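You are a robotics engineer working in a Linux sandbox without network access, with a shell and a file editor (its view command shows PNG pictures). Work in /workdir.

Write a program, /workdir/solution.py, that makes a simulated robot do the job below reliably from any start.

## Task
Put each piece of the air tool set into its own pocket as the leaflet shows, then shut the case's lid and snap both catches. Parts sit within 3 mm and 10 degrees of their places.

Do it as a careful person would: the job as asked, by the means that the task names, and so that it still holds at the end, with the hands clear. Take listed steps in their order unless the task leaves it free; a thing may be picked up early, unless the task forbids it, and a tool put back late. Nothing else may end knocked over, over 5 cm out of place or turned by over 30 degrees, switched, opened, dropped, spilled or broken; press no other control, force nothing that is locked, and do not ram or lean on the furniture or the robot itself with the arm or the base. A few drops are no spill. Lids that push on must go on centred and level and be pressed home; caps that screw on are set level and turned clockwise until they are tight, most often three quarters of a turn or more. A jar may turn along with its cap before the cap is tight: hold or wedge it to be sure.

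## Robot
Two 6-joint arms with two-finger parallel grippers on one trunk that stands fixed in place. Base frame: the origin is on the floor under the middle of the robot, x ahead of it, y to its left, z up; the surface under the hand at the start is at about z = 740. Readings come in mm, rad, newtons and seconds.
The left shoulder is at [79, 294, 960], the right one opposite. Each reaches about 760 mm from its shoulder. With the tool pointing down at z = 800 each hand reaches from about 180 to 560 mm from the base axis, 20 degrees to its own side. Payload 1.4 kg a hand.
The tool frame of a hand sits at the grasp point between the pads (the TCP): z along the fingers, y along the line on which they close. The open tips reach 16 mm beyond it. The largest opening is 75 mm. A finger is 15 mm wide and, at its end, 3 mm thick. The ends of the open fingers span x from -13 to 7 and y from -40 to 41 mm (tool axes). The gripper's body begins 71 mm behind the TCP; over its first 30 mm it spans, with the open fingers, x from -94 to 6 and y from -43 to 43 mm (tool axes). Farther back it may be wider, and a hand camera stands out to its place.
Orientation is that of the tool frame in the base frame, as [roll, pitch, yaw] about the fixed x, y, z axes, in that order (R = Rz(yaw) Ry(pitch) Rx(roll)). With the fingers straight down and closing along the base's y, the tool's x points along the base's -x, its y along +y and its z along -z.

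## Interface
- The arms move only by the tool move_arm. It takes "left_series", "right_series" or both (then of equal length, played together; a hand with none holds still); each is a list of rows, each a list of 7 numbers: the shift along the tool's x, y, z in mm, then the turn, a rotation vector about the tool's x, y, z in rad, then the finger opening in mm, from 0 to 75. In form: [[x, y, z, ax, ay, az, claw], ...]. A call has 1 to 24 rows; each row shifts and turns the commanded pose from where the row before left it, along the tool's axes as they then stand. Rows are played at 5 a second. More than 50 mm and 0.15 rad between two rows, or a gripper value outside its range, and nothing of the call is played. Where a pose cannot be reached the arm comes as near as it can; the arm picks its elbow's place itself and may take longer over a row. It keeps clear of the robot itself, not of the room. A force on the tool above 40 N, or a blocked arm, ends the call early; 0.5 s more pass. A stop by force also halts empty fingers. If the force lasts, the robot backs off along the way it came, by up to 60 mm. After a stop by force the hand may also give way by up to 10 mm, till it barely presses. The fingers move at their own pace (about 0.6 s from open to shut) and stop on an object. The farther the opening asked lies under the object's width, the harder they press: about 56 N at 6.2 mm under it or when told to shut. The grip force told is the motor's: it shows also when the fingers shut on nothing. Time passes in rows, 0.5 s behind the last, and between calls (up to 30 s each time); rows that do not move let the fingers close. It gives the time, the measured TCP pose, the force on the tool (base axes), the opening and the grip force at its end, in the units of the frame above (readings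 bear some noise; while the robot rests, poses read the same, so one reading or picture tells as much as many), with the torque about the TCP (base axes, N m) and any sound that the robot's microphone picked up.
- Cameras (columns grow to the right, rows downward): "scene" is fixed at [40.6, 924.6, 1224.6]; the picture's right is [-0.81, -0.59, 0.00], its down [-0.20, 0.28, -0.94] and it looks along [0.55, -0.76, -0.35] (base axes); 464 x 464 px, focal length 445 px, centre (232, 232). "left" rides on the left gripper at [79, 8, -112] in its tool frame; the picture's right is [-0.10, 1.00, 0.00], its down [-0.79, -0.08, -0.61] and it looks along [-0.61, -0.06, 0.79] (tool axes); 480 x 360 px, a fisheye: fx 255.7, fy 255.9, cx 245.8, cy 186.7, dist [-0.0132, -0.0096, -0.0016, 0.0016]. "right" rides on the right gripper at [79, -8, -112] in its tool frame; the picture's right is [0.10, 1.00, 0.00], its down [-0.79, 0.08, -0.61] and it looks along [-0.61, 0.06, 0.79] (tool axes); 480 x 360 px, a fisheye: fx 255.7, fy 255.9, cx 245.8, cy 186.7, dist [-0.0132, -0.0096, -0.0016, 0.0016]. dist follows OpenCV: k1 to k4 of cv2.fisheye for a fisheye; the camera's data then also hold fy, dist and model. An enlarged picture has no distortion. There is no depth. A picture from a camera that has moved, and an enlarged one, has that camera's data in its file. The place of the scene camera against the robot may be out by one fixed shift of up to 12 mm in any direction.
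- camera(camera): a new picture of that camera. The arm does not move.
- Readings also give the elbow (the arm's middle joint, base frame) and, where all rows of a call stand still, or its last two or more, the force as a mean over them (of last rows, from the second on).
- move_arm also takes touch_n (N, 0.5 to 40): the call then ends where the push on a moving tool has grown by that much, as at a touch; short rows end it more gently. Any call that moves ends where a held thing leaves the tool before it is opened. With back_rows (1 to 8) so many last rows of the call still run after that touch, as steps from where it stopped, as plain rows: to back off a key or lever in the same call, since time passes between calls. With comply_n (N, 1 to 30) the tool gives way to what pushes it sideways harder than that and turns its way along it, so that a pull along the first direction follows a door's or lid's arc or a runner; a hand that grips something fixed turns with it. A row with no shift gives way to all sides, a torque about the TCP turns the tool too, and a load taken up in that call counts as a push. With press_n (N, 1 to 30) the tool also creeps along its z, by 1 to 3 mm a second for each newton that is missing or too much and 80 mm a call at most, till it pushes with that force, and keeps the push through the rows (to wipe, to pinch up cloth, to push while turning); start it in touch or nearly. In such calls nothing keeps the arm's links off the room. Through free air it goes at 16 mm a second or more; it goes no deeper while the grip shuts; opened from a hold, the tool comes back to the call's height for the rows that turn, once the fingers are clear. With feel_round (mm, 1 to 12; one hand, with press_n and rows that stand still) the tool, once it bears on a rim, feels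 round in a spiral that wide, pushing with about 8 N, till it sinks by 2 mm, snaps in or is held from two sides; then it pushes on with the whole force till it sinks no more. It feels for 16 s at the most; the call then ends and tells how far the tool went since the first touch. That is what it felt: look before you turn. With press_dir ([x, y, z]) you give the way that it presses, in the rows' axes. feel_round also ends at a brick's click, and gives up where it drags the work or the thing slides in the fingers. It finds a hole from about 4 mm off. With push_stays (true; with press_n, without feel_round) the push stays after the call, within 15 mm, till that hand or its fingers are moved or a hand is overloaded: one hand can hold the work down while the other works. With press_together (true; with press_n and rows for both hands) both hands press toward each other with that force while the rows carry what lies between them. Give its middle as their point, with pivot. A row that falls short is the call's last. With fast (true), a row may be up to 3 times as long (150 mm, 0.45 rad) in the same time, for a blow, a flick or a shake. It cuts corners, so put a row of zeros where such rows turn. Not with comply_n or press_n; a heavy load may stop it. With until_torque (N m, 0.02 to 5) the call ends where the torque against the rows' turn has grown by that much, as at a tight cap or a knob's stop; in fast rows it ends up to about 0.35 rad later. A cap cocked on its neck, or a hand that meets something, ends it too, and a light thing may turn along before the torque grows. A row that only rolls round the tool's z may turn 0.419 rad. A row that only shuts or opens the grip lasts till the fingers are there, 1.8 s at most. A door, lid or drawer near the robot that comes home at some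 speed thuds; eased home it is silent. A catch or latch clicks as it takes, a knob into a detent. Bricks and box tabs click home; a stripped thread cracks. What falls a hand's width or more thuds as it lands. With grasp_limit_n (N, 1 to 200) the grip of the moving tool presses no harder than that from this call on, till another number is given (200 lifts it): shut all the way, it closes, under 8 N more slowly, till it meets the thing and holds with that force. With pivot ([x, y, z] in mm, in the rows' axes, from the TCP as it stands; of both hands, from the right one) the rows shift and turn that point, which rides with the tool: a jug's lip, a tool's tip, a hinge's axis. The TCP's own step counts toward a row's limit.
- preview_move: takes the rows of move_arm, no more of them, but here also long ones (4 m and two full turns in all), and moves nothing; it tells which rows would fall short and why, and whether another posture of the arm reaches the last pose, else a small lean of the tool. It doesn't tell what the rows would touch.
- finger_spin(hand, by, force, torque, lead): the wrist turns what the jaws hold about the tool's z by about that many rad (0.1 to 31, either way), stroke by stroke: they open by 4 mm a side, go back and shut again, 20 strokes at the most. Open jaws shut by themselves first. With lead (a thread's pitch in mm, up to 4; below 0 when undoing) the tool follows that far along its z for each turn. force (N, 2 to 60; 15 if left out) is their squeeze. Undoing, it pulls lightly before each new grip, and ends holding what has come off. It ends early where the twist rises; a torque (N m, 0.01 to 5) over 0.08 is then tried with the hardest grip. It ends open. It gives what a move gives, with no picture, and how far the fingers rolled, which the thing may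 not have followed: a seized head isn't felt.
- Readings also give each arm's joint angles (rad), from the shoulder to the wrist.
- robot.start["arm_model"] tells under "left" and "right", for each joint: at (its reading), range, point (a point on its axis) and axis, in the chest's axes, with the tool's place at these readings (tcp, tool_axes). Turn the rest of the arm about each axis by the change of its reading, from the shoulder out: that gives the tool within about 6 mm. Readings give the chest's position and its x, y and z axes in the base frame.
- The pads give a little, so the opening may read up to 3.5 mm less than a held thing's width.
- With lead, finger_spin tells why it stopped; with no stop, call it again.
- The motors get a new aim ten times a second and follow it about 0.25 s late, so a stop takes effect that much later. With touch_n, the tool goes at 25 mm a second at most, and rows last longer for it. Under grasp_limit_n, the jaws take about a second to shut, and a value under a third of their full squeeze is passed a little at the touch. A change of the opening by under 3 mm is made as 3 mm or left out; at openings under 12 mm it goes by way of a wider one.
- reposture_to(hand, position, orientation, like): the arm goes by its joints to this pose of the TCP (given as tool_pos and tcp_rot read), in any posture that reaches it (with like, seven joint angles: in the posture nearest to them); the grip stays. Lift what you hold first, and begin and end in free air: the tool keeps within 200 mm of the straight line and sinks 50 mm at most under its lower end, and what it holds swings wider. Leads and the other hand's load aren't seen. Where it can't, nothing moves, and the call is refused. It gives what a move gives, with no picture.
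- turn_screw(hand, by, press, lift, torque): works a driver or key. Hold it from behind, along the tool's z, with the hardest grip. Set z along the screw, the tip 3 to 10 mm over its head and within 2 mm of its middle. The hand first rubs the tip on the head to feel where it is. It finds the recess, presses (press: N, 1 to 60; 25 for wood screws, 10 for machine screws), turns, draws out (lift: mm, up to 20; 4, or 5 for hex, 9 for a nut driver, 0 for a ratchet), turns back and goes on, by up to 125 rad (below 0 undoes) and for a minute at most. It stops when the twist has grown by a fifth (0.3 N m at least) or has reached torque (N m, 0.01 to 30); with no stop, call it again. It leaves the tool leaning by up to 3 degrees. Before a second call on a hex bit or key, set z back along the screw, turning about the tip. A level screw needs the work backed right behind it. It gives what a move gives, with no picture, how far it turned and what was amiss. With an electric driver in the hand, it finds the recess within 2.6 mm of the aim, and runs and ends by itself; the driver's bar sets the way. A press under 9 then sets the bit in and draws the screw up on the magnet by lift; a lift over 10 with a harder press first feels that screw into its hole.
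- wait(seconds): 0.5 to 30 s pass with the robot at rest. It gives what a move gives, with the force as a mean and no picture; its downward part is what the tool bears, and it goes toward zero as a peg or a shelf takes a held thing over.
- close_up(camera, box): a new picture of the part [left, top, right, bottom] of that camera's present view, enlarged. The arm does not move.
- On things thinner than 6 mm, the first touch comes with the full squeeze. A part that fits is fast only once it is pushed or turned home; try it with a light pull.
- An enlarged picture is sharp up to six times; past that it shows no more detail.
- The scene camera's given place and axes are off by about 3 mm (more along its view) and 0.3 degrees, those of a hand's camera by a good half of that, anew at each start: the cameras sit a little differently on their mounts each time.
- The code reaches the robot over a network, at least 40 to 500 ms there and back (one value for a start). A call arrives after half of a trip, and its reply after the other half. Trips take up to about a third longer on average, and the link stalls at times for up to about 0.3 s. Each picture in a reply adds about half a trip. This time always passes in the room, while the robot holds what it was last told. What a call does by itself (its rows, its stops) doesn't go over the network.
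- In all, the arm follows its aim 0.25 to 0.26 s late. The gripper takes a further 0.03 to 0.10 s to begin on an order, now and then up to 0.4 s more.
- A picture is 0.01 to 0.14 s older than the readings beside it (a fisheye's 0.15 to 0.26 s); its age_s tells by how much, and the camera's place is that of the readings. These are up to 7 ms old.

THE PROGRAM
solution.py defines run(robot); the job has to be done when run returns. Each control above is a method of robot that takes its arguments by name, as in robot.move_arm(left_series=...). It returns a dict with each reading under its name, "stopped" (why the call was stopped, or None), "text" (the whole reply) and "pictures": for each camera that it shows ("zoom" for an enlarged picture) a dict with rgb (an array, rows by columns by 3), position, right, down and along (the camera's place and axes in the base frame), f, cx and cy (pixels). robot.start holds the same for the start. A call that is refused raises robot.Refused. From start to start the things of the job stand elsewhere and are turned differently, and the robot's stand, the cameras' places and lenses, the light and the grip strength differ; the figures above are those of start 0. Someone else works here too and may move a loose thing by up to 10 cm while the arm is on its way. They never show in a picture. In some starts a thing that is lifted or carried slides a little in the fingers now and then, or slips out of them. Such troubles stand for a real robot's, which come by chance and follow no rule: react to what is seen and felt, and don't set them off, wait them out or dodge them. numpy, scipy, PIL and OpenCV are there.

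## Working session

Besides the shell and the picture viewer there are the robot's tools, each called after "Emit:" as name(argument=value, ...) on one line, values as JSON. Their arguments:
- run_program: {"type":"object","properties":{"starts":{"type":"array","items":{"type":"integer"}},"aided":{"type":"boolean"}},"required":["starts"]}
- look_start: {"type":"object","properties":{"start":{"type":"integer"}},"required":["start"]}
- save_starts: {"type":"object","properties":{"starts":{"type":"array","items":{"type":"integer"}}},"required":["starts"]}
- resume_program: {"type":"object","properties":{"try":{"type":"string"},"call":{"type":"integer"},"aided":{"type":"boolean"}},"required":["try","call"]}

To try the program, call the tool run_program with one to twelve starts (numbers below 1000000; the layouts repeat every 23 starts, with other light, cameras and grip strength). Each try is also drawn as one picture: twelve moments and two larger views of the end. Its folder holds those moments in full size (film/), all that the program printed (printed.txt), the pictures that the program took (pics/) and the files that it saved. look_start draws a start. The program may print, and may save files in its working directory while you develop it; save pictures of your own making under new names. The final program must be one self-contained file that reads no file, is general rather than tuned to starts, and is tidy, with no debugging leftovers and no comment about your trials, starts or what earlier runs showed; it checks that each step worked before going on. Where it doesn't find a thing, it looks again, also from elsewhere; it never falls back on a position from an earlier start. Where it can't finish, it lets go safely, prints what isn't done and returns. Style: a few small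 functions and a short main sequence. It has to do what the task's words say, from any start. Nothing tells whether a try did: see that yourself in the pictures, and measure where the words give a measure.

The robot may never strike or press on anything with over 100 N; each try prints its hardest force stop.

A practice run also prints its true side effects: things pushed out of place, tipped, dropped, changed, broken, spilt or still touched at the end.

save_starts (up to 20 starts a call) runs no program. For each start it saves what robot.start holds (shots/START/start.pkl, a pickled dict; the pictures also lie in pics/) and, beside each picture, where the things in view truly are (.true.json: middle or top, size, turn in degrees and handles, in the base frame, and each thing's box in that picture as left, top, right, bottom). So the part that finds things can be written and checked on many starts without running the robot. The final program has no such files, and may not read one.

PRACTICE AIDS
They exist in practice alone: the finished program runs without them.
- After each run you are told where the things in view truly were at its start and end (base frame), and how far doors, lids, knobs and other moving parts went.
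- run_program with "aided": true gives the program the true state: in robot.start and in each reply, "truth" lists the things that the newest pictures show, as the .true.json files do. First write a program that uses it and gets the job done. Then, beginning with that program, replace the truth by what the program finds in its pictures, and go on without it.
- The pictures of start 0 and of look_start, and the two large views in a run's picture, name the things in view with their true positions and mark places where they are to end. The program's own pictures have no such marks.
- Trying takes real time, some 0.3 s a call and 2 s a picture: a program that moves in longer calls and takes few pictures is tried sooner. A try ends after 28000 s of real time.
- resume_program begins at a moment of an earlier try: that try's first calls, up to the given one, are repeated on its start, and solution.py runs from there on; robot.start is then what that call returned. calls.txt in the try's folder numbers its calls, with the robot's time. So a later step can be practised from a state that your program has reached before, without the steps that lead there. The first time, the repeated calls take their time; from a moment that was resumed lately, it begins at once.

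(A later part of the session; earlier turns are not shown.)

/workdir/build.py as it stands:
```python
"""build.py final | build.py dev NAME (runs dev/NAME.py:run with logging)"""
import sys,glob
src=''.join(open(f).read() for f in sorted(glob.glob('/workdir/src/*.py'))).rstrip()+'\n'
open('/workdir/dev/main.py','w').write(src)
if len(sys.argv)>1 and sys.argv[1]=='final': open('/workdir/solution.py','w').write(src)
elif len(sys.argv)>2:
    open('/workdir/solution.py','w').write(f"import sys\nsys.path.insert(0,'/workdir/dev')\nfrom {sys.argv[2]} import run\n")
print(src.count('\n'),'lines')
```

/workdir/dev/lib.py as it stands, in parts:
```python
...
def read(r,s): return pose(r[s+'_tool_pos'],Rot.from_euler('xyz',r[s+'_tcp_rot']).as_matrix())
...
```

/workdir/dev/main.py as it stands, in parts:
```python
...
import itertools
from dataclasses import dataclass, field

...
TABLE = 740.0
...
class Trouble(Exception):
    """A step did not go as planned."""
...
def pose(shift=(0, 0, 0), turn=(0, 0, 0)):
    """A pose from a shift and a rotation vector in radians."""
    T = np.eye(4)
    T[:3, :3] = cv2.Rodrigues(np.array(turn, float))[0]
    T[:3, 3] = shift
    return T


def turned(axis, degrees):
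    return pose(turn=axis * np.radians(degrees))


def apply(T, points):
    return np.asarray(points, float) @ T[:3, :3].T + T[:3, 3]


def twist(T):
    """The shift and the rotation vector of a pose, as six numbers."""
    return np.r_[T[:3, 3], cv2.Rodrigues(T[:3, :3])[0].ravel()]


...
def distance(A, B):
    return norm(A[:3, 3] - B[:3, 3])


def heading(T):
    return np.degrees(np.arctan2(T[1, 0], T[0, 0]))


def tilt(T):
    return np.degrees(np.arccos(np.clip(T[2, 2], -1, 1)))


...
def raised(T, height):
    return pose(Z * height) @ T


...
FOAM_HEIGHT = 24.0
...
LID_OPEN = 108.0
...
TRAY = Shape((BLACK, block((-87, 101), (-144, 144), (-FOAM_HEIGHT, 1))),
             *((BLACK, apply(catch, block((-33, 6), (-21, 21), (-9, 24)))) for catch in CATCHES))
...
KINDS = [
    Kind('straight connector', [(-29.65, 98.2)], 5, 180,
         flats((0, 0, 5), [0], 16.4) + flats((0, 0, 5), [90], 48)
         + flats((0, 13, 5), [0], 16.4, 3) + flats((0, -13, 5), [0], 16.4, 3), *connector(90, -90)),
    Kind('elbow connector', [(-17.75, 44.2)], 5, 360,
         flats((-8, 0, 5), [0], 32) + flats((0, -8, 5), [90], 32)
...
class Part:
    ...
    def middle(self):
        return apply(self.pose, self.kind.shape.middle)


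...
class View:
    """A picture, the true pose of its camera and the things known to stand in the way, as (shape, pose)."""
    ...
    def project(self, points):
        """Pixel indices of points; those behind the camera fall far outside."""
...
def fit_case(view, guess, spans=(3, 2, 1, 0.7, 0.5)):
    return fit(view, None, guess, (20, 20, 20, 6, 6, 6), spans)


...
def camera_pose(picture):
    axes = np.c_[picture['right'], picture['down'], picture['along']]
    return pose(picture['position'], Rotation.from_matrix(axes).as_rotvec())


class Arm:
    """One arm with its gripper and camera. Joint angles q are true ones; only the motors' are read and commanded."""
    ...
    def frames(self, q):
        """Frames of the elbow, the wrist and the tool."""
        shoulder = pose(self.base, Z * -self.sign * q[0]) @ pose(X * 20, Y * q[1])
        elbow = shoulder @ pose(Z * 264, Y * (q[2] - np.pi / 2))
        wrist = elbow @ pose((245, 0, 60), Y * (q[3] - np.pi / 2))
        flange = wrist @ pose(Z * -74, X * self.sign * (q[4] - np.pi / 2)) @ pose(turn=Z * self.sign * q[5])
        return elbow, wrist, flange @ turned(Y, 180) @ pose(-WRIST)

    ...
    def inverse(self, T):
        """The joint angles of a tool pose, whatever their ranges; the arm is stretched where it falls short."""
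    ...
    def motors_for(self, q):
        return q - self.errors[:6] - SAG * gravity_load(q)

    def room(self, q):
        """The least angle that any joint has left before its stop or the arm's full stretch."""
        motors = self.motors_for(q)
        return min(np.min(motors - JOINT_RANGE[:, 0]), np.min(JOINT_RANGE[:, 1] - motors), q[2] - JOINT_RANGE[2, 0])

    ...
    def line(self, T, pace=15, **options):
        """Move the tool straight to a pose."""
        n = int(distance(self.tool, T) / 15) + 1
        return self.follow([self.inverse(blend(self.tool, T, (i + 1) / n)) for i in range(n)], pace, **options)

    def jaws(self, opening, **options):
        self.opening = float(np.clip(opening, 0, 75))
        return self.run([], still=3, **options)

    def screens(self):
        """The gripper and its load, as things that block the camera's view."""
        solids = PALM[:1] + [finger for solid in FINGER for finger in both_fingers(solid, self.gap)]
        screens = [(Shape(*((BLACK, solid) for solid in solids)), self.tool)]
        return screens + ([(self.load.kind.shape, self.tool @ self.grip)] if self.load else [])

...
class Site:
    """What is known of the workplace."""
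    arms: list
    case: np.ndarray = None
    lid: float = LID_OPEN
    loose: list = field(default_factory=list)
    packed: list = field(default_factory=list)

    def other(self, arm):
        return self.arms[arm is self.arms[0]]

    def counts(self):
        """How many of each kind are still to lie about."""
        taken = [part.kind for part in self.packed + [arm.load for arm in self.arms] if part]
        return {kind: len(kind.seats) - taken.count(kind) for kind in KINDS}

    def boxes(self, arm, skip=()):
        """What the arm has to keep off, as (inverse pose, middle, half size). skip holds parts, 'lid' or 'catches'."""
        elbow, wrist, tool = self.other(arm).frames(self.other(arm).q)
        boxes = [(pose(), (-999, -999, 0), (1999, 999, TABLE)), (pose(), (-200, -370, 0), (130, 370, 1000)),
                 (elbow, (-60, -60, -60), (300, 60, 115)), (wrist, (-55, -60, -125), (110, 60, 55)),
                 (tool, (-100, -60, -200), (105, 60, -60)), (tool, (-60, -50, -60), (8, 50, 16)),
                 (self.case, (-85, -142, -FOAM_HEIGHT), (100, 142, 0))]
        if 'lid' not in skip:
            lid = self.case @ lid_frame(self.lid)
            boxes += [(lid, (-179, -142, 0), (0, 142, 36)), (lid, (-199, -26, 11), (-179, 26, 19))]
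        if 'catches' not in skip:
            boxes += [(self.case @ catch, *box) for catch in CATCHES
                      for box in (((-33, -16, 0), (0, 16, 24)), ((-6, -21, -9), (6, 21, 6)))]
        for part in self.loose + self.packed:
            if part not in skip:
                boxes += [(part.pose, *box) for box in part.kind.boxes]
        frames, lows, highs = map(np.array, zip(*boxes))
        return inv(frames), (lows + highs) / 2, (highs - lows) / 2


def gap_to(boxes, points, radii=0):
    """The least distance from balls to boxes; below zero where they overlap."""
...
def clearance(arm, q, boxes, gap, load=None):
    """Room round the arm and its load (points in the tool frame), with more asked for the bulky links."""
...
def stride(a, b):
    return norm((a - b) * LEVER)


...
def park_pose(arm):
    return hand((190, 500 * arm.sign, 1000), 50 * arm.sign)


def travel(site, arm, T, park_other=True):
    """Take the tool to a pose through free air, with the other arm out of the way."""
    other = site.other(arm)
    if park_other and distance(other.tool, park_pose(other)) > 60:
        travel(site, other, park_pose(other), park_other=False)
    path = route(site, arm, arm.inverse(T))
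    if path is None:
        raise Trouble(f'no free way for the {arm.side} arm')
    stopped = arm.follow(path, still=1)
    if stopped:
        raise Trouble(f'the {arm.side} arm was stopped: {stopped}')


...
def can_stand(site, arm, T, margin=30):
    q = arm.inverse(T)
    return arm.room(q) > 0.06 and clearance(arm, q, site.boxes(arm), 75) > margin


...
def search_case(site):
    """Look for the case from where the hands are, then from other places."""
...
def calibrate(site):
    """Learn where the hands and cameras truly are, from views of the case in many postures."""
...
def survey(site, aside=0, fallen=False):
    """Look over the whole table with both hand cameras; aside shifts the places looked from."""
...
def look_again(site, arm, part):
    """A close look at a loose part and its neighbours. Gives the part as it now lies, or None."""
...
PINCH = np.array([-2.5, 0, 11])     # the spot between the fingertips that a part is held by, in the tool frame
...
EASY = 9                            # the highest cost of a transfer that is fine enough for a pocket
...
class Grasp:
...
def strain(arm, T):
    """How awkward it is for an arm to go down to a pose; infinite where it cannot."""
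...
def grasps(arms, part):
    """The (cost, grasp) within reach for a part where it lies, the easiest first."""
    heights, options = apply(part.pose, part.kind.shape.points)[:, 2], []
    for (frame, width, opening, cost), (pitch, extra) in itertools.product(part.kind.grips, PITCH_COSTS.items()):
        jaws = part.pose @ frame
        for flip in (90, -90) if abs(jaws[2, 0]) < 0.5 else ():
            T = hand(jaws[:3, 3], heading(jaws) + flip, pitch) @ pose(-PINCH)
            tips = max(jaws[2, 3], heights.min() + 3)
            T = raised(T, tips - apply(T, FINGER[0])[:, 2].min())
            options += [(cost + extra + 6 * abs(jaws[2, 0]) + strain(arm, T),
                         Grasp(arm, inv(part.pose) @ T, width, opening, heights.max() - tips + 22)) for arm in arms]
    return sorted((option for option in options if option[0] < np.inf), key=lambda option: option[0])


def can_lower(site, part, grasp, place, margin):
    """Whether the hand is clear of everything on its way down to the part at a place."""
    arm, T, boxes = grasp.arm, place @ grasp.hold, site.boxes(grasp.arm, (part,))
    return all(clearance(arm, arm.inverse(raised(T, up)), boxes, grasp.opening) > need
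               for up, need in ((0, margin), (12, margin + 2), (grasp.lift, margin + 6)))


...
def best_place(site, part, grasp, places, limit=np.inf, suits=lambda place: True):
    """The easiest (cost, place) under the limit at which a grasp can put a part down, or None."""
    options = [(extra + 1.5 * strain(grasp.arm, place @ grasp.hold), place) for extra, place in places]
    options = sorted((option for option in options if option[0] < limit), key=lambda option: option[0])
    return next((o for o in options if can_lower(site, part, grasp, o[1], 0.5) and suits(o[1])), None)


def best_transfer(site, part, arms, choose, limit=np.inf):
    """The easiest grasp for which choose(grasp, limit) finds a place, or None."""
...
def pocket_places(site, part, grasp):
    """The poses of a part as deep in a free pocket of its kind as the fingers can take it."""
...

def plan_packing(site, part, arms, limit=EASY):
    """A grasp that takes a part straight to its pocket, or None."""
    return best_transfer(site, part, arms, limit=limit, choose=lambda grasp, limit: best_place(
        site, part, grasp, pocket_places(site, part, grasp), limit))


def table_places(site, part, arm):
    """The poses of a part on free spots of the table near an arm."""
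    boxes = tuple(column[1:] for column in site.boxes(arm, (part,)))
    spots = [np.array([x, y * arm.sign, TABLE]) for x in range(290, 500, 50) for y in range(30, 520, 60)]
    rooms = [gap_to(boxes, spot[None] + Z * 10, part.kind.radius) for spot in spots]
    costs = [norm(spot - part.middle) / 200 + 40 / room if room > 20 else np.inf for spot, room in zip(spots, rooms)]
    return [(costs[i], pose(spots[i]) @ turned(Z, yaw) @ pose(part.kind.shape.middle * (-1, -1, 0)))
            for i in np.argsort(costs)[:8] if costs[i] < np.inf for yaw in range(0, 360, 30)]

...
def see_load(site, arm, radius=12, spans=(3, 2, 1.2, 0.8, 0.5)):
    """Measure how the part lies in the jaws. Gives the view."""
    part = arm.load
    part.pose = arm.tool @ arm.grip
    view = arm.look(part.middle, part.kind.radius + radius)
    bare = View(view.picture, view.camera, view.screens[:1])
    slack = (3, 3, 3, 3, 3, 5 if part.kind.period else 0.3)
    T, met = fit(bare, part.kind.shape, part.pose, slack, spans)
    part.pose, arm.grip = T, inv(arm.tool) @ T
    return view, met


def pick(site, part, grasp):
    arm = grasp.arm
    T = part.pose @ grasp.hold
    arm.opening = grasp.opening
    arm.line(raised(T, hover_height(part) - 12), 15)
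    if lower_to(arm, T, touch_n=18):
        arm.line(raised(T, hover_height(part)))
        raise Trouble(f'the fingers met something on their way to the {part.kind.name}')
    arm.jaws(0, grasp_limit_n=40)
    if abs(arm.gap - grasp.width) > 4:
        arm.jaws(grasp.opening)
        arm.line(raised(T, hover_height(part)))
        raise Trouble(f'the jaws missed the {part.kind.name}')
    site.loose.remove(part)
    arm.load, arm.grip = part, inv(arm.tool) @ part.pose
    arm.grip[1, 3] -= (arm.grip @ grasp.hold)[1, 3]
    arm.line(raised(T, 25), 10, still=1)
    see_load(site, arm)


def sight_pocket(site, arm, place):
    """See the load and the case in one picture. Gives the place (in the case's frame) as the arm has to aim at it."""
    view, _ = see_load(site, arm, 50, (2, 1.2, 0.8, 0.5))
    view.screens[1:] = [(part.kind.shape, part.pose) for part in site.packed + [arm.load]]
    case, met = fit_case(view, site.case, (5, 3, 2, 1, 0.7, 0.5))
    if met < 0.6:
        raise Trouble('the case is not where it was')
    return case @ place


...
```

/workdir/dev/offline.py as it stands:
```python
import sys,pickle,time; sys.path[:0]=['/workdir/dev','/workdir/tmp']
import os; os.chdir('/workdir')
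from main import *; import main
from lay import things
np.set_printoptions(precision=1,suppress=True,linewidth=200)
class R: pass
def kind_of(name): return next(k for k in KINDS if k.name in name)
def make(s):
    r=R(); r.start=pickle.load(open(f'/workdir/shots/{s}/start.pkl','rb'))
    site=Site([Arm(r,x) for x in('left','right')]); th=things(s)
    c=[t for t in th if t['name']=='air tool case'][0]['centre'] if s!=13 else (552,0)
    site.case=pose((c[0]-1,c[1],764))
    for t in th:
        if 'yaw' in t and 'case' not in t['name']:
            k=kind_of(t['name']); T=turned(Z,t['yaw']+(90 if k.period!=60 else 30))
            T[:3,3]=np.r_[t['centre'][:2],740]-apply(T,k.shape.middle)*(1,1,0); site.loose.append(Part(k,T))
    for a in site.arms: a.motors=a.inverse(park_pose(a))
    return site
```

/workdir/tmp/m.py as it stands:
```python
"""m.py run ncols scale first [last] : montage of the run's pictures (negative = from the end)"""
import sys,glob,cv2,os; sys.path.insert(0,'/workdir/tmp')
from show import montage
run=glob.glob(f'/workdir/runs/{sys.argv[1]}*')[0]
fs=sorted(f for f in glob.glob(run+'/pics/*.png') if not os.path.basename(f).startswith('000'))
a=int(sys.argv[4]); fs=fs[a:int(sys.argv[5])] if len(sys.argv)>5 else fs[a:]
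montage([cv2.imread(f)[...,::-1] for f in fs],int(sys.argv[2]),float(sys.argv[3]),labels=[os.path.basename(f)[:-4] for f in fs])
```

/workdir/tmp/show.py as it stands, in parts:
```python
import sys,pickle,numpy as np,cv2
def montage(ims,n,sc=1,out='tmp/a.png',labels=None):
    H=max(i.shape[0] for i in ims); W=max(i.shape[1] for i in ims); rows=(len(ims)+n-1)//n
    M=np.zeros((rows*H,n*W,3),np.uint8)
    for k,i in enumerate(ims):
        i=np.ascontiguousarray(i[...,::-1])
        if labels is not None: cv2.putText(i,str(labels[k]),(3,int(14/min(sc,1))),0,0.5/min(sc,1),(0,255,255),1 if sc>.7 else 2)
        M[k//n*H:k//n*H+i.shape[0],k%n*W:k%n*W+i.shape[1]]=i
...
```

```bash
cd /workdir; python3 - <<'E'
p='src/e_plan.py'; s=open(p).read()
a=s.index('    arms: list'); b=s.index("        if 'lid' not in skip")
s=s[:a]+'''    arms: list
    case: np.ndarray = None
    lid: float = LID_OPEN
    holder: Arm = None      # the arm that holds the lid
    loose: list = field(default_factory=list)
    packed: list = field(default_factory=list)

    def other(self, arm):
        return self.arms[arm is self.arms[0]]

    def free_arms(self):
        return [arm for arm in self.arms if arm is not self.holder]

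    def counts(self):
        """How many of each kind are still to lie about."""
        taken = [part.kind for part in self.packed + [arm.load for arm in self.arms] if part]
        return {kind: len(kind.seats) - taken.count(kind) for kind in KINDS}

    def boxes(self, arm, skip=()):
        """What the arm has to keep off, as (inverse pose, middle, half size); the table comes first.

        skip may hold parts, 'lid', 'catches' and 'idle arm'.
        """
        boxes = [(pose(), (-999, -999, 0), (1999, 999, TABLE)), (pose(), (-200, -370, 0), (130, 370, 1000)),
                 (self.case, (-85, -142, -FOAM_HEIGHT), (100, 142, 0))]
        if 'idle arm' not in skip or self.other(arm) is self.holder:
            elbow, wrist, tool = self.other(arm).frames(self.other(arm).q)
            boxes += [(elbow, (-60, -50, -50), (290, 50, 105)), (wrist, (-50, -45, -115), (100, 45, 45)),
                      (tool, (-100, -55, -200), (105, 55, -60)), (tool, (-60, -50, -60), (8, 50, 16))]
'''+s[b:]
s=s.replace("""    if park_other and distance(other.tool, park_pose(other)) > 60:""","""    if park_other and other is not site.holder and distance(other.tool, park_pose(other)) > 60:""")
s=s.replace("clearance(arm, q, site.boxes(arm), 75) > margin","clearance(arm, q, site.boxes(arm, ['idle arm']), 75) > margin")
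open(p,'w').write(s)
p='src/a_base.py'; s=open(p).read()
s=s.replace("import dataclass, field","import dataclass, field, replace")
open(p,'w').write(s)
p='src/g_grasp.py'; s=open(p).read()
s=s.replace("site.boxes(grasp.arm, (part,))","site.boxes(grasp.arm, [part, 'idle arm'])")
s=s.replace("site.boxes(arm, (part,))","site.boxes(arm, [part, 'idle arm'])")
s=s.replace("""            options += [(cost + extra + 6 * abs(jaws[2, 0]) + strain(arm, T),
                         Grasp(arm, inv(part.pose) @ T, width, opening, heights.max() - tips + 22)) for arm in arms]
""","""            options += [(cost + extra + 6 * abs(jaws[2, 0]) + strain(arm, T),
                         Grasp(arm, inv(part.pose) @ T, width, opening, heights.max() - tips + 22)) for arm in arms]
""")
a=s.index('def plan_packing')
s=s[:a]+'''def pocket_chooser(site, part):
    """For best_transfer: puts the part into its pocket."""
    return lambda grasp, limit: best_place(site, part, grasp, pocket_places(site, part, grasp), limit)


def table_places(site, part, arm):
    """The poses of a part on free spots of the table near an arm."""
    boxes = tuple(column[1:] for column in site.boxes(arm, [part, 'idle arm']))
    spots = [np.array([x, y * arm.sign, TABLE]) for x in range(290, 550, 50) for y in range(30, 520, 60)]
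    rooms = [gap_to(boxes, spot[None] + Z * 10, part.kind.radius) for spot in spots]
    costs = [norm(spot - part.middle) / 200 + 60 / room if room > 20 else np.inf for spot, room in zip(spots, rooms)]
    return [(costs[i], pose(spots[i]) @ turned(Z, yaw) @ pose(part.kind.shape.middle * (-1, -1, 0)))
            for i in np.argsort(costs)[:6] if costs[i] < np.inf for yaw in range(0, 360, 30)]


def table_chooser(site, part, fussy=True):
    """For best_transfer: puts the part on the table; if fussy, only where it is easily packed from."""
    places = {arm: table_places(site, part, arm) for arm in site.arms}
    later = replace(site, lid=LID_OPEN, holder=None, loose=[other for other in site.loose if other is not part])
    known = {}

    def suits(place):
        moved = Part(part.kind, place)
        key = (*moved.middle.round(), round(heading(place)) % (part.kind.period or 1))
        if key not in known:
            known[key] = not fussy or best_transfer(later, moved, site.arms, pocket_chooser(later, moved), EASY - 2)
        return known[key]

    return lambda grasp, limit: best_place(site, part, grasp, places[grasp.arm], limit, suits)
'''
open(p,'w').write(s)
E
cat > src/h_handle.py <<'E'

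# ---------------------------------------------------------------- picking up and putting down

def see_load(arm, border=12):
    """Measure how the part lies in the jaws. Gives the view."""
    part, tool = arm.load, arm.tool
    view = arm.look(apply(tool @ arm.grip, part.kind.shape.middle), part.kind.radius + border)
    bare = View(view.picture, view.camera, view.screens[:1])
    slack = (3, 3, 3, 4, 4, 6 if part.kind.period else 0.3)
    turns = [(0, 0, 0)] + [axis * angle for axis in (Y, Z) for angle in (-0.2, 0.2, -0.4, 0.4)]
    best = (None, 0)
    for shift, turn in itertools.product((0 * X, -5 * X, 5 * X, 5 * Z), turns):
        guess = tool @ pose(PINCH + shift, turn) @ pose(-PINCH) @ arm.grip
        best = max(best, fit(bare, part.kind.shape, guess, slack, (3, 2, 1.2, 0.8, 0.5)), key=lambda found: found[1])
        if best[1] > 0.75:
            break
    if best[1] > 0.5:
        arm.grip = inv(tool) @ best[0]
    part.pose = tool @ arm.grip
    view.screens[1] = (part.kind.shape, part.pose)
    return view


def pick(site, part, grasp):
    """From above a part, take it and lift it clear."""
    arm, T = grasp.arm, part.pose @ grasp.hold
    arm.opening = grasp.opening
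    arm.line(raised(T, grasp.lift - 12), 10)
    if arm.line(T, 4, touch_n=18):
        arm.line(raised(T, grasp.lift))
        raise Trouble(f'the fingers met something on their way to the {part.kind.name}')
    arm.jaws(0, grasp_limit_n=40)
    if not -4 < arm.gap - grasp.width < 8:
        arm.jaws(grasp.opening)
        arm.line(raised(T, grasp.lift))
        raise Trouble(f'the jaws missed the {part.kind.name}')
    site.loose.remove(part)
    arm.load, arm.grip = part, inv(arm.tool) @ part.pose
    arm.grip[1, 3] -= (arm.grip @ grasp.hold)[1, 3]
    arm.line(raised(T, 15), 6, still=1)
    see_load(arm)
    return replace(grasp, hold=inv(arm.grip), width=arm.gap)


def fetch(site, part, grasp, plan):
    """Look at a part from close by and pick it up. plan(part) chooses the grasp anew after each look."""
    for _ in range(3):
        arm = grasp.arm
        arm.opening = min(grasp.opening + 15, 75)
        travel(site, arm, raised(part.pose @ grasp.hold, grasp.lift))
        part = look_again(site, arm, part)
        grasp = part and plan(part)
        if not grasp:
            raise Trouble('a part does not lie as it was thought to')
        if grasp.arm is arm and stride(arm.q, arm.inverse(raised(part.pose @ grasp.hold, grasp.lift))) < 40:
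            return pick(site, part, grasp)
    raise Trouble(f'the {part.kind.name} keeps moving')


def release(grasp):
    """Open the jaws and draw the hand up. Gives the part."""
    arm = grasp.arm
    arm.jaws(min(grasp.width + 9, grasp.opening))
    part, arm.load = arm.load, None
    arm.line(raised(arm.tool, grasp.lift + 5), 8, still=1)
    return part


def set_down(site, grasp, place):
    """Stand the load on the table."""
    arm = grasp.arm
    travel(site, arm, raised(place @ grasp.hold, 20))
    see_load(arm)
    arm.line(raised(place @ inv(arm.grip), -1), 3, still=1)
    arm.load.pose = place
    site.loose.append(release(grasp))


def sight_pocket(site, arm):
    """See the load and the case in one picture. Gives the case's pose as the arm has to aim at it."""
    view = see_load(arm, 50)
    view.screens += [(part.kind.shape, part.pose) for part in site.packed]
    case, met = fit_case(view, site.case, (5, 3, 2, 1, 0.7, 0.5))
    if met < 0.6:
        raise Trouble('the case is not where it was')
    return case


def insert(site, grasp, place):
    """Set the load into its pocket, mending after each miss what the joints' friction adds to the aim."""
    arm, place, bias = grasp.arm, inv(site.case) @ place, np.zeros(6)
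    travel(site, arm, raised(site.case @ place @ grasp.hold, 18 - place[2, 3]))
    case = sight_pocket(site, arm)
    for _ in range(8):
        aim = case @ place @ pose(bias[:3], bias[3:]) @ inv(arm.grip)
        arm.line(raised(aim, 10 - place[2, 3]), 4)
        arm.line(aim, 2, still=1)
        case = sight_pocket(site, arm)
        miss = twist(inv(case @ place) @ arm.load.pose)
        if apply(inv(case) @ arm.load.pose, (0, 0, 0))[2] < -2.5:
            break
        bias -= 0.7 * miss * (1, 1, 0, 0, 0, 1)
        arm.line(raised(arm.tool, 16), 6)
    else:
        raise Trouble(f'the {arm.load.kind.name} does not go into its pocket')
    part = release(grasp)
    part.seat = raised(place, -part.kind.depth - place[2, 3])
    part.pose = site.case @ part.seat
    site.packed.append(part)
E
cat > src/j_main.py <<'E'

# ---------------------------------------------------------------- the job

def pocket_plan(site, limit=EASY):
    return lambda part: best_transfer(site, part, site.free_arms(), pocket_chooser(site, part), limit)


def table_plan(site, fussy):
    return lambda part: best_transfer(site, part, site.free_arms(), table_chooser(site, part, fussy))


def put_away(site, grasp, for_pocket):
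    """Put the load into its pocket if that is wanted and can be done, else on the table."""
    part = grasp.arm.load
    option = for_pocket and pocket_chooser(site, part)(grasp, np.inf)
    if option:
        return insert(site, grasp, option[1])
    option = table_chooser(site, part)(grasp, np.inf) or table_chooser(site, part, False)(grasp, np.inf)
    set_down(site, grasp, option[1])


def advance(site, kind):
    """Bring a part of the kind into its pocket, or one step nearer to it."""
    parts = [part for part in site.loose if part.kind is kind]
    for plan, for_pocket in ((pocket_plan(site), True), (table_plan(site, True), False), (table_plan(site, False), False)):
        for part in parts:
            grasp = plan(part)
            if grasp:
                return put_away(site, fetch(site, part, grasp, pocket_plan(site, EASY + 3) if for_pocket else plan), for_pocket)
    raise Trouble(f'no way to get at the {kind.name}')
E
cat > dev/hook.py <<'E'
"""dev-only logging round main"""
import sys,pickle,time,traceback; sys.path.insert(0,'/workdir/dev')
import numpy as np, main
from numpy.linalg import inv,norm
np.set_printoptions(precision=1,suppress=True,linewidth=200)
LOG=[]; F=None; STATE={}
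def say(*a,show=False):
    global F
    if F is None: F=open('notes.txt','w')
    s=' '.join(f'{v:.2f}' if isinstance(v,(float,np.floating)) else str(v) for v in a)
    F.write(f"[{STATE.get('n',0)}] {s}\n"); F.flush()
    if show: print(s)
class Spy:
    def __init__(s,robot): s._r=robot; s.start=robot.start; s.Refused=robot.Refused; STATE.update(n=0,pic=0,last=robot.start); LOG.append(dict(kind='start',start=robot.start))
    def __getattr__(s,name):
        f=getattr(s._r,name)
        def g(**kw):
            r=f(**kw); STATE['n']+=1
            if r.get('pictures'): STATE['pic']+=1
            if name in('move_arm','reposture_to','wait'):
                STATE['last']=r
                LOG.append(dict(kind='move',n=STATE['n'],kw=kw,r={k:v for k,v in r.items() if k!='pictures'}))
                extra=[l for l in r['text'].split('\n') if not l.startswith(('time','left_','right_','chest','left joints','right joints'))]
                if extra or r['stopped']: say('   reply:',r['stopped'],extra)
            if r.get('truth'): STATE['truth']=r['truth']
            return r
        return g
_look=main.Arm.look
def look(self,*a,**k):
    v=_look(self,*a,**k); v.pic=STATE['pic']
    LOG.append(dict(kind='look',n=STATE['n'],pic=v.pic,side=self.side,camera=v.camera,tool=self.tool,gap=self.gap,motors=self.motors,command=self.command,play=self.play,errors=self.errors,
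        picture={k:x for k,x in v.picture.items() if k!='rgb'},truth=STATE.get('truth'),tag=STATE.get('tag') or sys._getframe(1).f_code.co_name,load=(self.load.kind.name,self.grip) if self.load else None))
    return v
main.Arm.look=look
def scene(robot,box=None):
    r=robot.camera(camera='scene') if box is None else robot.close_up(camera='scene',box=box)
    return r['pictures']['scene' if box is None else 'zoom']
def scene_at(robot,point,radius):
    if 'scene' not in STATE: STATE['scene']=robot.start.get('pictures',{}).get('scene') or scene(robot)
    p=STATE['scene']; v=main.View(p,main.camera_pose(p)); c=v.project(np.array(point,float)); h=max(20,p['f']*radius/np.linalg.norm(point-v.eye))
    c=np.clip(c,h,464-h); return scene(robot,[int(x) for x in np.r_[c-h,c+h]])
def wrap(fn):
    def run(robot):
        t=time.time()
        try: fn(Spy(robot))
        except Exception: s=traceback.format_exc(); say(s); print(s[-900:])
        finally:
            pickle.dump(LOG,open('log.pkl','wb')); say('real',time.time()-t,'cpu',time.process_time(),'calls',STATE['n'],'pics',STATE['pic'],show=True)
    return run

import copy,os,glob
def checkpoint(site,name):
    robots=[a.robot for a in site.arms]
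    for a in site.arms: a.robot=None
    pickle.dump((site,STATE['n']),open(f'ck_{name}.pkl','wb'))
    for a,r in zip(site.arms,robots): a.robot=r
    say('checkpoint',name,STATE['n'])
def restore(robot,run,name):
    site,n=pickle.load(open(glob.glob(f'/workdir/runs/{run}*/ck_{name}.pkl')[0],'rb')); STATE['n']=n
    for a in site.arms: a.robot=robot
    for p in site.loose+site.packed+[a.load for a in site.arms if a.load]: p.kind=next(k for k in main.KINDS if k.name==p.kind.name)
    return site

def trace(name,fmt,before=None):
    if not hasattr(main,name): return
    f=getattr(main,name)
    def g(*a,**k):
        if before: before(*a,**k)
        r=f(*a,**k)
        if fmt: fmt(r,*a,**k)
        return r
    setattr(main,name,g)
deg=np.degrees
def tw(T): t=main.twist(T); return np.r_[t[:3],deg(t[3:])]
def truth(name,near=None):
    ts=[t for t in STATE.get('truth') or [] if name in t['name']]
    return min(ts,key=lambda t:0 if near is None else norm(np.array(t['centre'])-near)) if ts else None
def true_in_case(part):
    c=truth('air tool case') or STATE.get('truecase'); STATE['truecase']=c; t=truth(part.kind.name,part.middle)
    if not(c and t): return ''
    return f"TRUE {np.array(t['centre'])-c['centre']-[0,0,12]} yaw {t['yaw']+90:.0f} tilt {t['tilt']} case {c['centre'][:2]} {c['yaw']}"
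_fit=main.fit
def fit(view,shape,guess,*a,**k):
    T,m=_fit(view,shape,guess,*a,**k); name=next((x.name for x in main.KINDS if x.shape is shape),'case' if shape is None else 'other')
    LOG.append(dict(kind='fit',n=STATE['n'],pic=STATE['pic'],name=name,T=T,guess=guess,met=m,caller=sys._getframe(1).f_code.co_name)); STATE['met']=float(m); STATE['fits']=STATE.get('fits',[])+[m]; return T,m
main.fit=fit
def _b(*a,**k): STATE['fits']=[]
trace('see_load',lambda r,arm,*a,**k: say('  load pic',STATE['pic'],'met',float(max(STATE['fits'])),'n',len(STATE['fits']),'gap',arm.gap,'grip',tw(arm.grip@STATE.get('hold',np.eye(4)))),_b)
def _sp(r,site,arm):
    place=STATE['place']; m=tw(inv(r@place)@arm.load.pose)
    say('    pocket met',STATE['met'],'miss',m,'z',(inv(r)@arm.load.pose)[2,3],'F',arm.force,'mid',main.apply(inv(r),arm.load.middle),true_in_case(arm.load))
trace('sight_pocket',_sp)
def _ins(site,grasp,place): STATE['place']=inv(site.case)@place; T=place@grasp.hold; say(' INSERT yaw',round(main.heading(T@main.turned(main.Z,180))),'pitch',round(main.tilt(T))-180,'q',grasp.arm.inverse(T).round(2).tolist(),'z',STATE['place'][2,3])
trace('insert',None,_ins)
trace('set_down',None,lambda site,grasp,place: say(' SET DOWN',place[:2,3],main.heading(place)))
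def _pick(site,part,grasp):
    STATE['hold']=grasp.hold; T=part.pose@grasp.hold
    say('PICK',part.kind.name,grasp.arm.side,part.middle,'z0',part.pose[2,3]-740,'yaw',round(main.heading(T@main.turned(main.Z,180))),'pitch',round(main.tilt(T))-180,'w',grasp.width,'t',STATE['last'].get('time'))
trace('pick',None,_pick)
trace('look_again',lambda r,site,arm,part: say('  again pic',STATE['pic'],part.kind.name,r and (r.middle-part.middle,round(main.heading(r.pose)-main.heading(part.pose)))))
E
cat > dev/t_a.py <<'E'
from hook import *
from main import *
@wrap
def run(robot):
    site=Site([Arm(robot,s) for s in('left','right')])
    site.case=search_case(site)
    calibrate(site); survey(site); say([(p.kind.name[:6],p.middle[:2].round().tolist()) for p in site.loose]); checkpoint(site,'cal')
    for kind in KINDS:
        for _ in range(8):
            if not site.counts()[kind]: break
            try:
                n=len(site.packed); main.advance(site,kind)
                if len(site.packed)>n:
                    part=site.packed[-1]; arm=min(site.arms,key=lambda a:norm(a.tool[:3,3]-part.middle))
                    arm.jaws(75); v=arm.look(part.middle,kind.radius+45)
                    v.screens+=[(p.kind.shape,p.pose) for p in site.packed[:-1]]; w=View(v.picture,v.camera,v.screens+[(kind.shape,part.pose)]); C,m2=fit_case(w,site.case)
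                    v.screens.append((TRAY,C)); T,m=main.fit(v,kind.shape,C@part.seat,(3,3,5,5,5,5))
                    say('  SEAT pic',STATE['pic'],float(m),float(m2),tw(inv(C@part.seat)@T),'mid',apply(part.seat,kind.shape.middle),true_in_case(part)); checkpoint(site,str(n+1))
            except Trouble as e:
                say('TROUBLE',e,show=True)
                if any(a.load for a in site.arms): return
    checkpoint(site,'end')
E
cat > dev/fake.py <<'E'
"""offline: run the planning logic with a perfect robot"""
from offline import *
OUT=[]
def run_(self,commands,still=0,**o):
    if commands: self.motors=self.command=commands[-1]; self.play=np.zeros(6)
    self.gap=max(self.opening,getattr(self,'w',0)) if self.opening==0 else self.opening
Arm.run=run_
main.see_load=lambda arm,b=0: setattr(arm.load,'pose',arm.tool@arm.grip)
main.look_again=lambda site,arm,part: part
def sp(site,arm): main.see_load(arm); return site.case
main.sight_pocket=sp
def follow(self,path,pace=35,**o):
    assert self.room(path[-1])>-0.02,(self.side,path[-1])
    self.run([self.motors_for(path[-1])])
    for _ in range(3): self.motors=self.motors+path[-1]-self.q
Arm.follow=follow
_pick=main.pick
def pick(site,part,g): g.arm.w=g.width; OUT.append(f'{part.kind.name[:3]}:{g.arm.side[0]}{round(tilt(part.pose@g.hold))-180}'); return _pick(site,part,g)
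main.pick=pick
_sd=main.set_down
def sd(site,g,place): OUT[-1]+=f'>({place[0,3]:.0f},{place[1,3]:.0f})'; return _sd(site,g,place)
main.set_down=sd
if __name__=='__main__':
  for s in map(int,sys.argv[1:]):
    site=make(s); OUT.clear(); t=time.time()
    for kind in KINDS:
        for _ in range(8):
            if not site.counts()[kind]: break
            try: main.advance(site,kind)
            except Trouble as e: OUT.append(f'!!{e}'); break
        if any(a.load for a in site.arms): break
    print(s,round(time.time()-t),*OUT,flush=True)
E
python3 build.py dev t_a; (python3 dev/fake.py 0 2 4 5 7 8 > tmp/o1 2>&1 & python3 dev/fake.py 10 13 15 21 22 > tmp/o2 2>&1; wait); cat tmp/o1 tmp/o2
```

```text
1214 lines
0 25 str:l0 elb:l0 tee:l-15 tir:l0 blo:l-28 ste:r0 ste:r0 ste:r0 tap:r0 dia:r-28 hex:r-15 hex:r0 qui:r0 qui:r0
2 3 str:l0 elb:l0 tee:l-28 !!no free way for the left arm
4 59 str:l-15 elb:l-15 tee:r-28 tir:l0 blo:l-15>(526,352) blo:l-15 ste:r0 !!no free way for the right arm tap:r-15 dia:r-28 hex:r-28 hex:r0 qui:r-15 qui:r-15
5 39 str:l0 elb:l0>(332,262) elb:l0 tee:l-15 tir:l-15 !!no free way for the left arm ste:r0 ste:r-15 ste:r0 tap:r-15 !!no way to get at the dial gauge hex:r0 hex:r0 qui:r-28 qui:r0
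7 20 str:l0 elb:l-15 tee:l0 tir:l-15 blo:l-15 ste:r-15 ste:l0 ste:r0 tap:r0 dia:r-15 hex:r-15 hex:r0 qui:r0 qui:r0
8 19 str:l0 elb:l0 tee:l0 tir:l-15 blo:l-28 ste:r-37 ste:r0 ste:r-15 tap:r-15 dia:r-28 hex:r-15 hex:r0 qui:r0 qui:r0
10 28 str:l0 elb:l-15 tee:l-15 tir:l0 blo:l-55>(491,244) blo:l-15 ste:r-15 ste:r0 ste:r-15 tap:r0 dia:r0 hex:r-44 hex:r-15 qui:r-15 qui:r0
13 40 str:l-15 elb:l-28 tee:l-37 tir:l-15 blo:l-44>(554,308) blo:l-28 ste:r-28 ste:r-44 ste:r-44>(540,-390) ste:r-15 tap:r-28 dia:r-37 hex:r-28 hex:r-15 qui:r-15 qui:r-15
15 18 str:l0 elb:l0 tee:l-15 tir:l0 blo:l-15 ste:r-15 ste:r0 ste:r-15 tap:r-15 dia:r-44>(531,-215) !!no free way for the right arm
21 60 str:l-55>(540,450) str:l-15 elb:l-28 tee:l-37 tir:r-44 blo:l-28>(526,412) blo:l-28 ste:r0 ste:r0 ste:r-37 tap:r-15 dia:r-28 hex:r-15 !!no way to get at the hex reducer qui:r-55 qui:r0
22 56 str:l-28 elb:l0 tee:l-44 tir:l0 blo:l-50>(504,428) blo:l-15 ste:r-28 ste:r-28 ste:r-28 !!no way to get at the tape roll dia:r0>(431,-395) dia:r-37 hex:r-28 hex:r-15 qui:r-15 qui:r-15
```

Emit:
run_program(starts=[0], aided=true)

```text
start 0: the program ran to its end; ended at 239 s after 133 calls; force stops 0; side effects: kit union is still touched; picture: runs/015_start0/film.png
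truly, at the start (base frame, mm): blow gun middle [572.0, 222.0, 751.0], turned -126.0 degrees; dial gauge middle [402.0, -404.0, 752.0], turned -106.0 degrees; thread tape roll middle [334.0, -261.0, 749.0], turned 45.0 degrees; tire chuck middle [381.0, 187.0, 749.0], turned -83.0 degrees; quick coupler middle [438.0, -474.0, 762.0], turned -139.0 degrees; hex reducer middle [502.0, -338.0, 755.0], turned -112.0 degrees; quick coupler middle [422.0, -235.0, 762.0], turned 79.0 degrees; hex reducer middle [388.0, -562.0, 755.0], turned -29.0 degrees; steel nipple middle [533.0, -224.0, 760.0], turned 174.0 degrees; steel nipple middle [477.0, -286.0, 760.0], turned 15.0 degrees; steel nipple middle [352.0, -470.0, 760.0], turned -169.0 degrees; tee connector middle [309.0, 181.0, 748.0], turned -68.0 degrees; elbow connector middle [483.0, 343.0, 748.0], turned 121.0 degrees; straight connector middle [313.0, 79.0, 748.0], turned 123.0 degrees; left case catch middle [346.0, 35.0, 757.0], turned to 60.0 degrees (shut 0.0, open 60.0); air tool case middle [452.0, -50.0, 752.0], turned -90.0 degrees
truly, at the end (base frame, mm): blow gun middle [572.0, 222.0, 751.0], turned -126.0 degrees; dial gauge middle [402.0, -404.0, 752.0], turned -106.0 degrees; thread tape roll middle [334.0, -261.0, 749.0], turned 45.0 degrees; tire chuck middle [381.0, 187.0, 749.0], turned -83.0 degrees; quick coupler middle [438.0, -474.0, 762.0], turned -139.0 degrees; hex reducer middle [502.0, -338.0, 755.0], turned -112.0 degrees; quick coupler middle [422.0, -235.0, 762.0], turned 79.0 degrees; hex reducer middle [388.0, -562.0, 755.0], turned -29.0 degrees; steel nipple middle [533.0, -224.0, 760.0], turned 174.0 degrees; steel nipple middle [477.0, -286.0, 760.0], turned 15.0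 degrees; steel nipple middle [352.0, -470.0, 760.0], turned -169.0 degrees; tee connector middle [309.0, 181.0, 748.0], turned -68.0 degrees; elbow connector middle [483.0, 343.0, 748.0], turned 121.0 degrees; straight connector middle [425.0, 48.0, 785.0], turned 90.0 degrees; left case catch middle [346.0, 35.0, 757.0], turned to 60.0 degrees (shut 0.0, open 60.0); air tool case middle [452.0, -50.0, 752.0], turned -90.0 degrees
truly, parts that move: left case catch turns from 0 (shut) to 60 (open) degrees: 60 at the start, 60 to 60 on the way, 60 at the end; right case catch turns from 0 (shut) to 60 (open) degrees: 60 at the start, 60 to 60 on the way, 60 at the end; clear case lid turns from 0 (shut) to 108 (open) degrees: 108 at the start, 108 to 108 on the way, 108 at the end
TROUBLE the straight connector does not go into its pocket
real 149.75 cpu 52.52 calls 133 pics 55
```

```bash
cd /workdir; cat runs/015_start0/notes.txt | cut -c1-250; python3 tmp/m.py 015 4 0.8 -8
```

```text
[67] [('dial g', [402.0, -401.0]), ('tape r', [332.0, -258.0]), ('blow g', [552.0, 235.0]), ('hex re', [501.0, -333.0]), ('hex re', [393.0, -562.0]), ('tee co', [294.0, 188.0]), ('elbow ', [465.0, 353.0]), ('quick ', [418.0, -232.0]), ('quick ', [440
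[67] checkpoint cal 67
[70]   again pic 39 straight connector (array([ 1.7, -2.3, -0.9]), -1)
[70] PICK straight connector left [302.4  83.1 746.6] z0 -1.66 yaw -56 pitch 0 w 16.40 t 139.70
[75]   load pic 40 met 0.83 n 1 gap 15.90 grip [-3.5 -0.5 -1.1 -2.1  1.8  0.1]
[75]  SET DOWN [290. 330.] 90.00
[77]   load pic 41 met 0.88 n 1 gap 15.90 grip [-2.9 -0.7 -2.  -3.2 -0.3  0.1]
[82]   again pic 42 straight connector (array([ 3.9,  1.4, -1.6]), 3)
[82] PICK straight connector left [293.9 331.4 746.7] z0 -1.57 yaw 3 pitch 0 w 16.40 t 160.00
[87]   load pic 43 met 0.97 n 1 gap 15.90 grip [-1.1 -0.5  0.  -2.  -0.2  0.1]
[87]  SET DOWN [290. 390.] 120.00
[89]   load pic 44 met 0.96 n 1 gap 15.90 grip [-1.  -0.6  0.  -2.8 -0.2  0.1]
[94]   again pic 45 straight connector (array([-0.6,  0.7, -2.7]), 0)
[94] PICK straight connector left [289.4 390.7 745.5] z0 -2.72 yaw 30 pitch 0 w 16.40 t 178.70
[99]   load pic 46 met 0.96 n 1 gap 15.90 grip [-1.6 -0.3 -2.9 -1.4 -0.1  0.1]
[99]  INSERT yaw -89 pitch -1 q [0.66, 0.92, 1.29, 0.95, 1.55, -0.88] z -1.02
[101]   load pic 47 met 0.90 n 1 gap 15.90 grip [-1.  -0.3 -4.1 -1.2  0.9  0.8]
[101]     pocket met 0.90 miss [ 1.3 -2.3 21.9  0.9  0.1 -0.5] z 20.86 F [0.4 0.1 0.8] mid [-28.3  95.7  29.1] TRUE [-26.  95.  29.] yaw 180 tilt 1 case [452.0, -50.0] -90.0
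[104]   load pic 48 met 0.91 n 1 gap 15.90 grip [-0.9 -0.3 -4.6 -2.1  1.8  0.2]
[104]     pocket met 0.86 miss [ 1.   1.4  2.3  1.3 -0.8  0.8] z 1.26 F [-2.6  1.4  2.6] mid [-28.8  99.4   9.5] TRUE [-26.  99.   9.] yaw 181 tilt 1 case [452.0, -50.0] -90.0
[108]   load pic 49 met 0.91 n 1 gap 15.90 grip [-1.1 -0.7 -4.3 -3.6  1.7  0.1]
[108]     pocket met 0.87 miss [ 1.3 -1.9  2.3 -0.1 -1.9 -0.3] z 1.25 F [ 0.  -1.3  2.9] mid [-28.7  96.3   9.5] TRUE [-26.  96.   9.] yaw 180 tilt 2 case [452.0, -50.0] -90.0
[112]   load pic 50 met 0.92 n 1 gap 15.90 grip [-1.  -0.9 -4.3 -4.7  1.6  0.2]
[112]     pocket met 0.86 miss [ 1.   0.5  2.5  0.  -1.6 -0.3] z 1.50 F [-4.5  3.   2.2] mid [-28.9  98.7   9.7] TRUE [-26.  98.   9.] yaw 180 tilt 3 case [452.0, -50.0] -90.0
[116]   load pic 51 met 0.93 n 1 gap 15.90 grip [-1.2 -0.8 -4.  -4.6  1.4  0.3]
[116]     pocket met 0.86 miss [-1.2 -0.   1.1 -0.2 -0.2  0.1] z 0.07 F [0.1 0.  3.1] mid [-30.8  98.2   8.3] TRUE [-28.  98.   8.] yaw 180 tilt 4 case [452.0, -50.0] -90.0
[120]   load pic 52 met 0.94 n 1 gap 15.90 grip [-1.1 -0.7 -4.2 -4.1  1.6  0.3]
[120]     pocket met 0.86 miss [-0.2 -0.5  2.6  0.   0.2 -0.3] z 1.56 F [-1.4  0.9  3.2] mid [-29.8  97.7   9.8] TRUE [-27.  97.   9.] yaw 180 tilt 4 case [452.0, -50.0] -90.0
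[124]   load pic 53 met 0.92 n 1 gap 15.90 grip [-1.2 -0.8 -4.  -4.7  1.5  0.3]
[124]     pocket met 0.86 miss [-0.3 -0.5  2.4 -0.3 -0.8  0.1] z 1.40 F [-0.9  1.7  1.9] mid [-30.1  97.8   9.7] TRUE [-28.  97.   9.] yaw 180 tilt 4 case [452.0, -50.0] -90.0
[128]   load pic 54 met 0.92 n 1 gap 15.90 grip [-1.  -1.1 -4.2 -6.   1.7  0.2]
[128]     pocket met 0.86 miss [ 1.1 -0.2  2.7  0.1 -1.4  0.2] z 1.65 F [ 1.5 -2.   3.6] mid [-28.7  98.    9.9] TRUE [-26.  97.   9.] yaw 180 tilt 5 case [452.0, -50.0] -90.0
[132]   load pic 55 met 0.93 n 1 gap 15.90 grip [-1.1 -1.4 -4.1 -7.6  1.5  0.3]
[132]     pocket met 0.85 miss [ 0.3  0.6  2.9 -0.3 -2.  -0.2] z 1.85 F [-2.3  2.2  3. ] mid [-29.6  98.8  10.1] TRUE [-27.  98.  10.] yaw 180 tilt 6 case [452.0, -50.0] -90.0
[133] TROUBLE the straight connector does not go into its pocket
[133] real 149.75 cpu 52.52 calls 133 pics 55
(768, 1536, 3)
```

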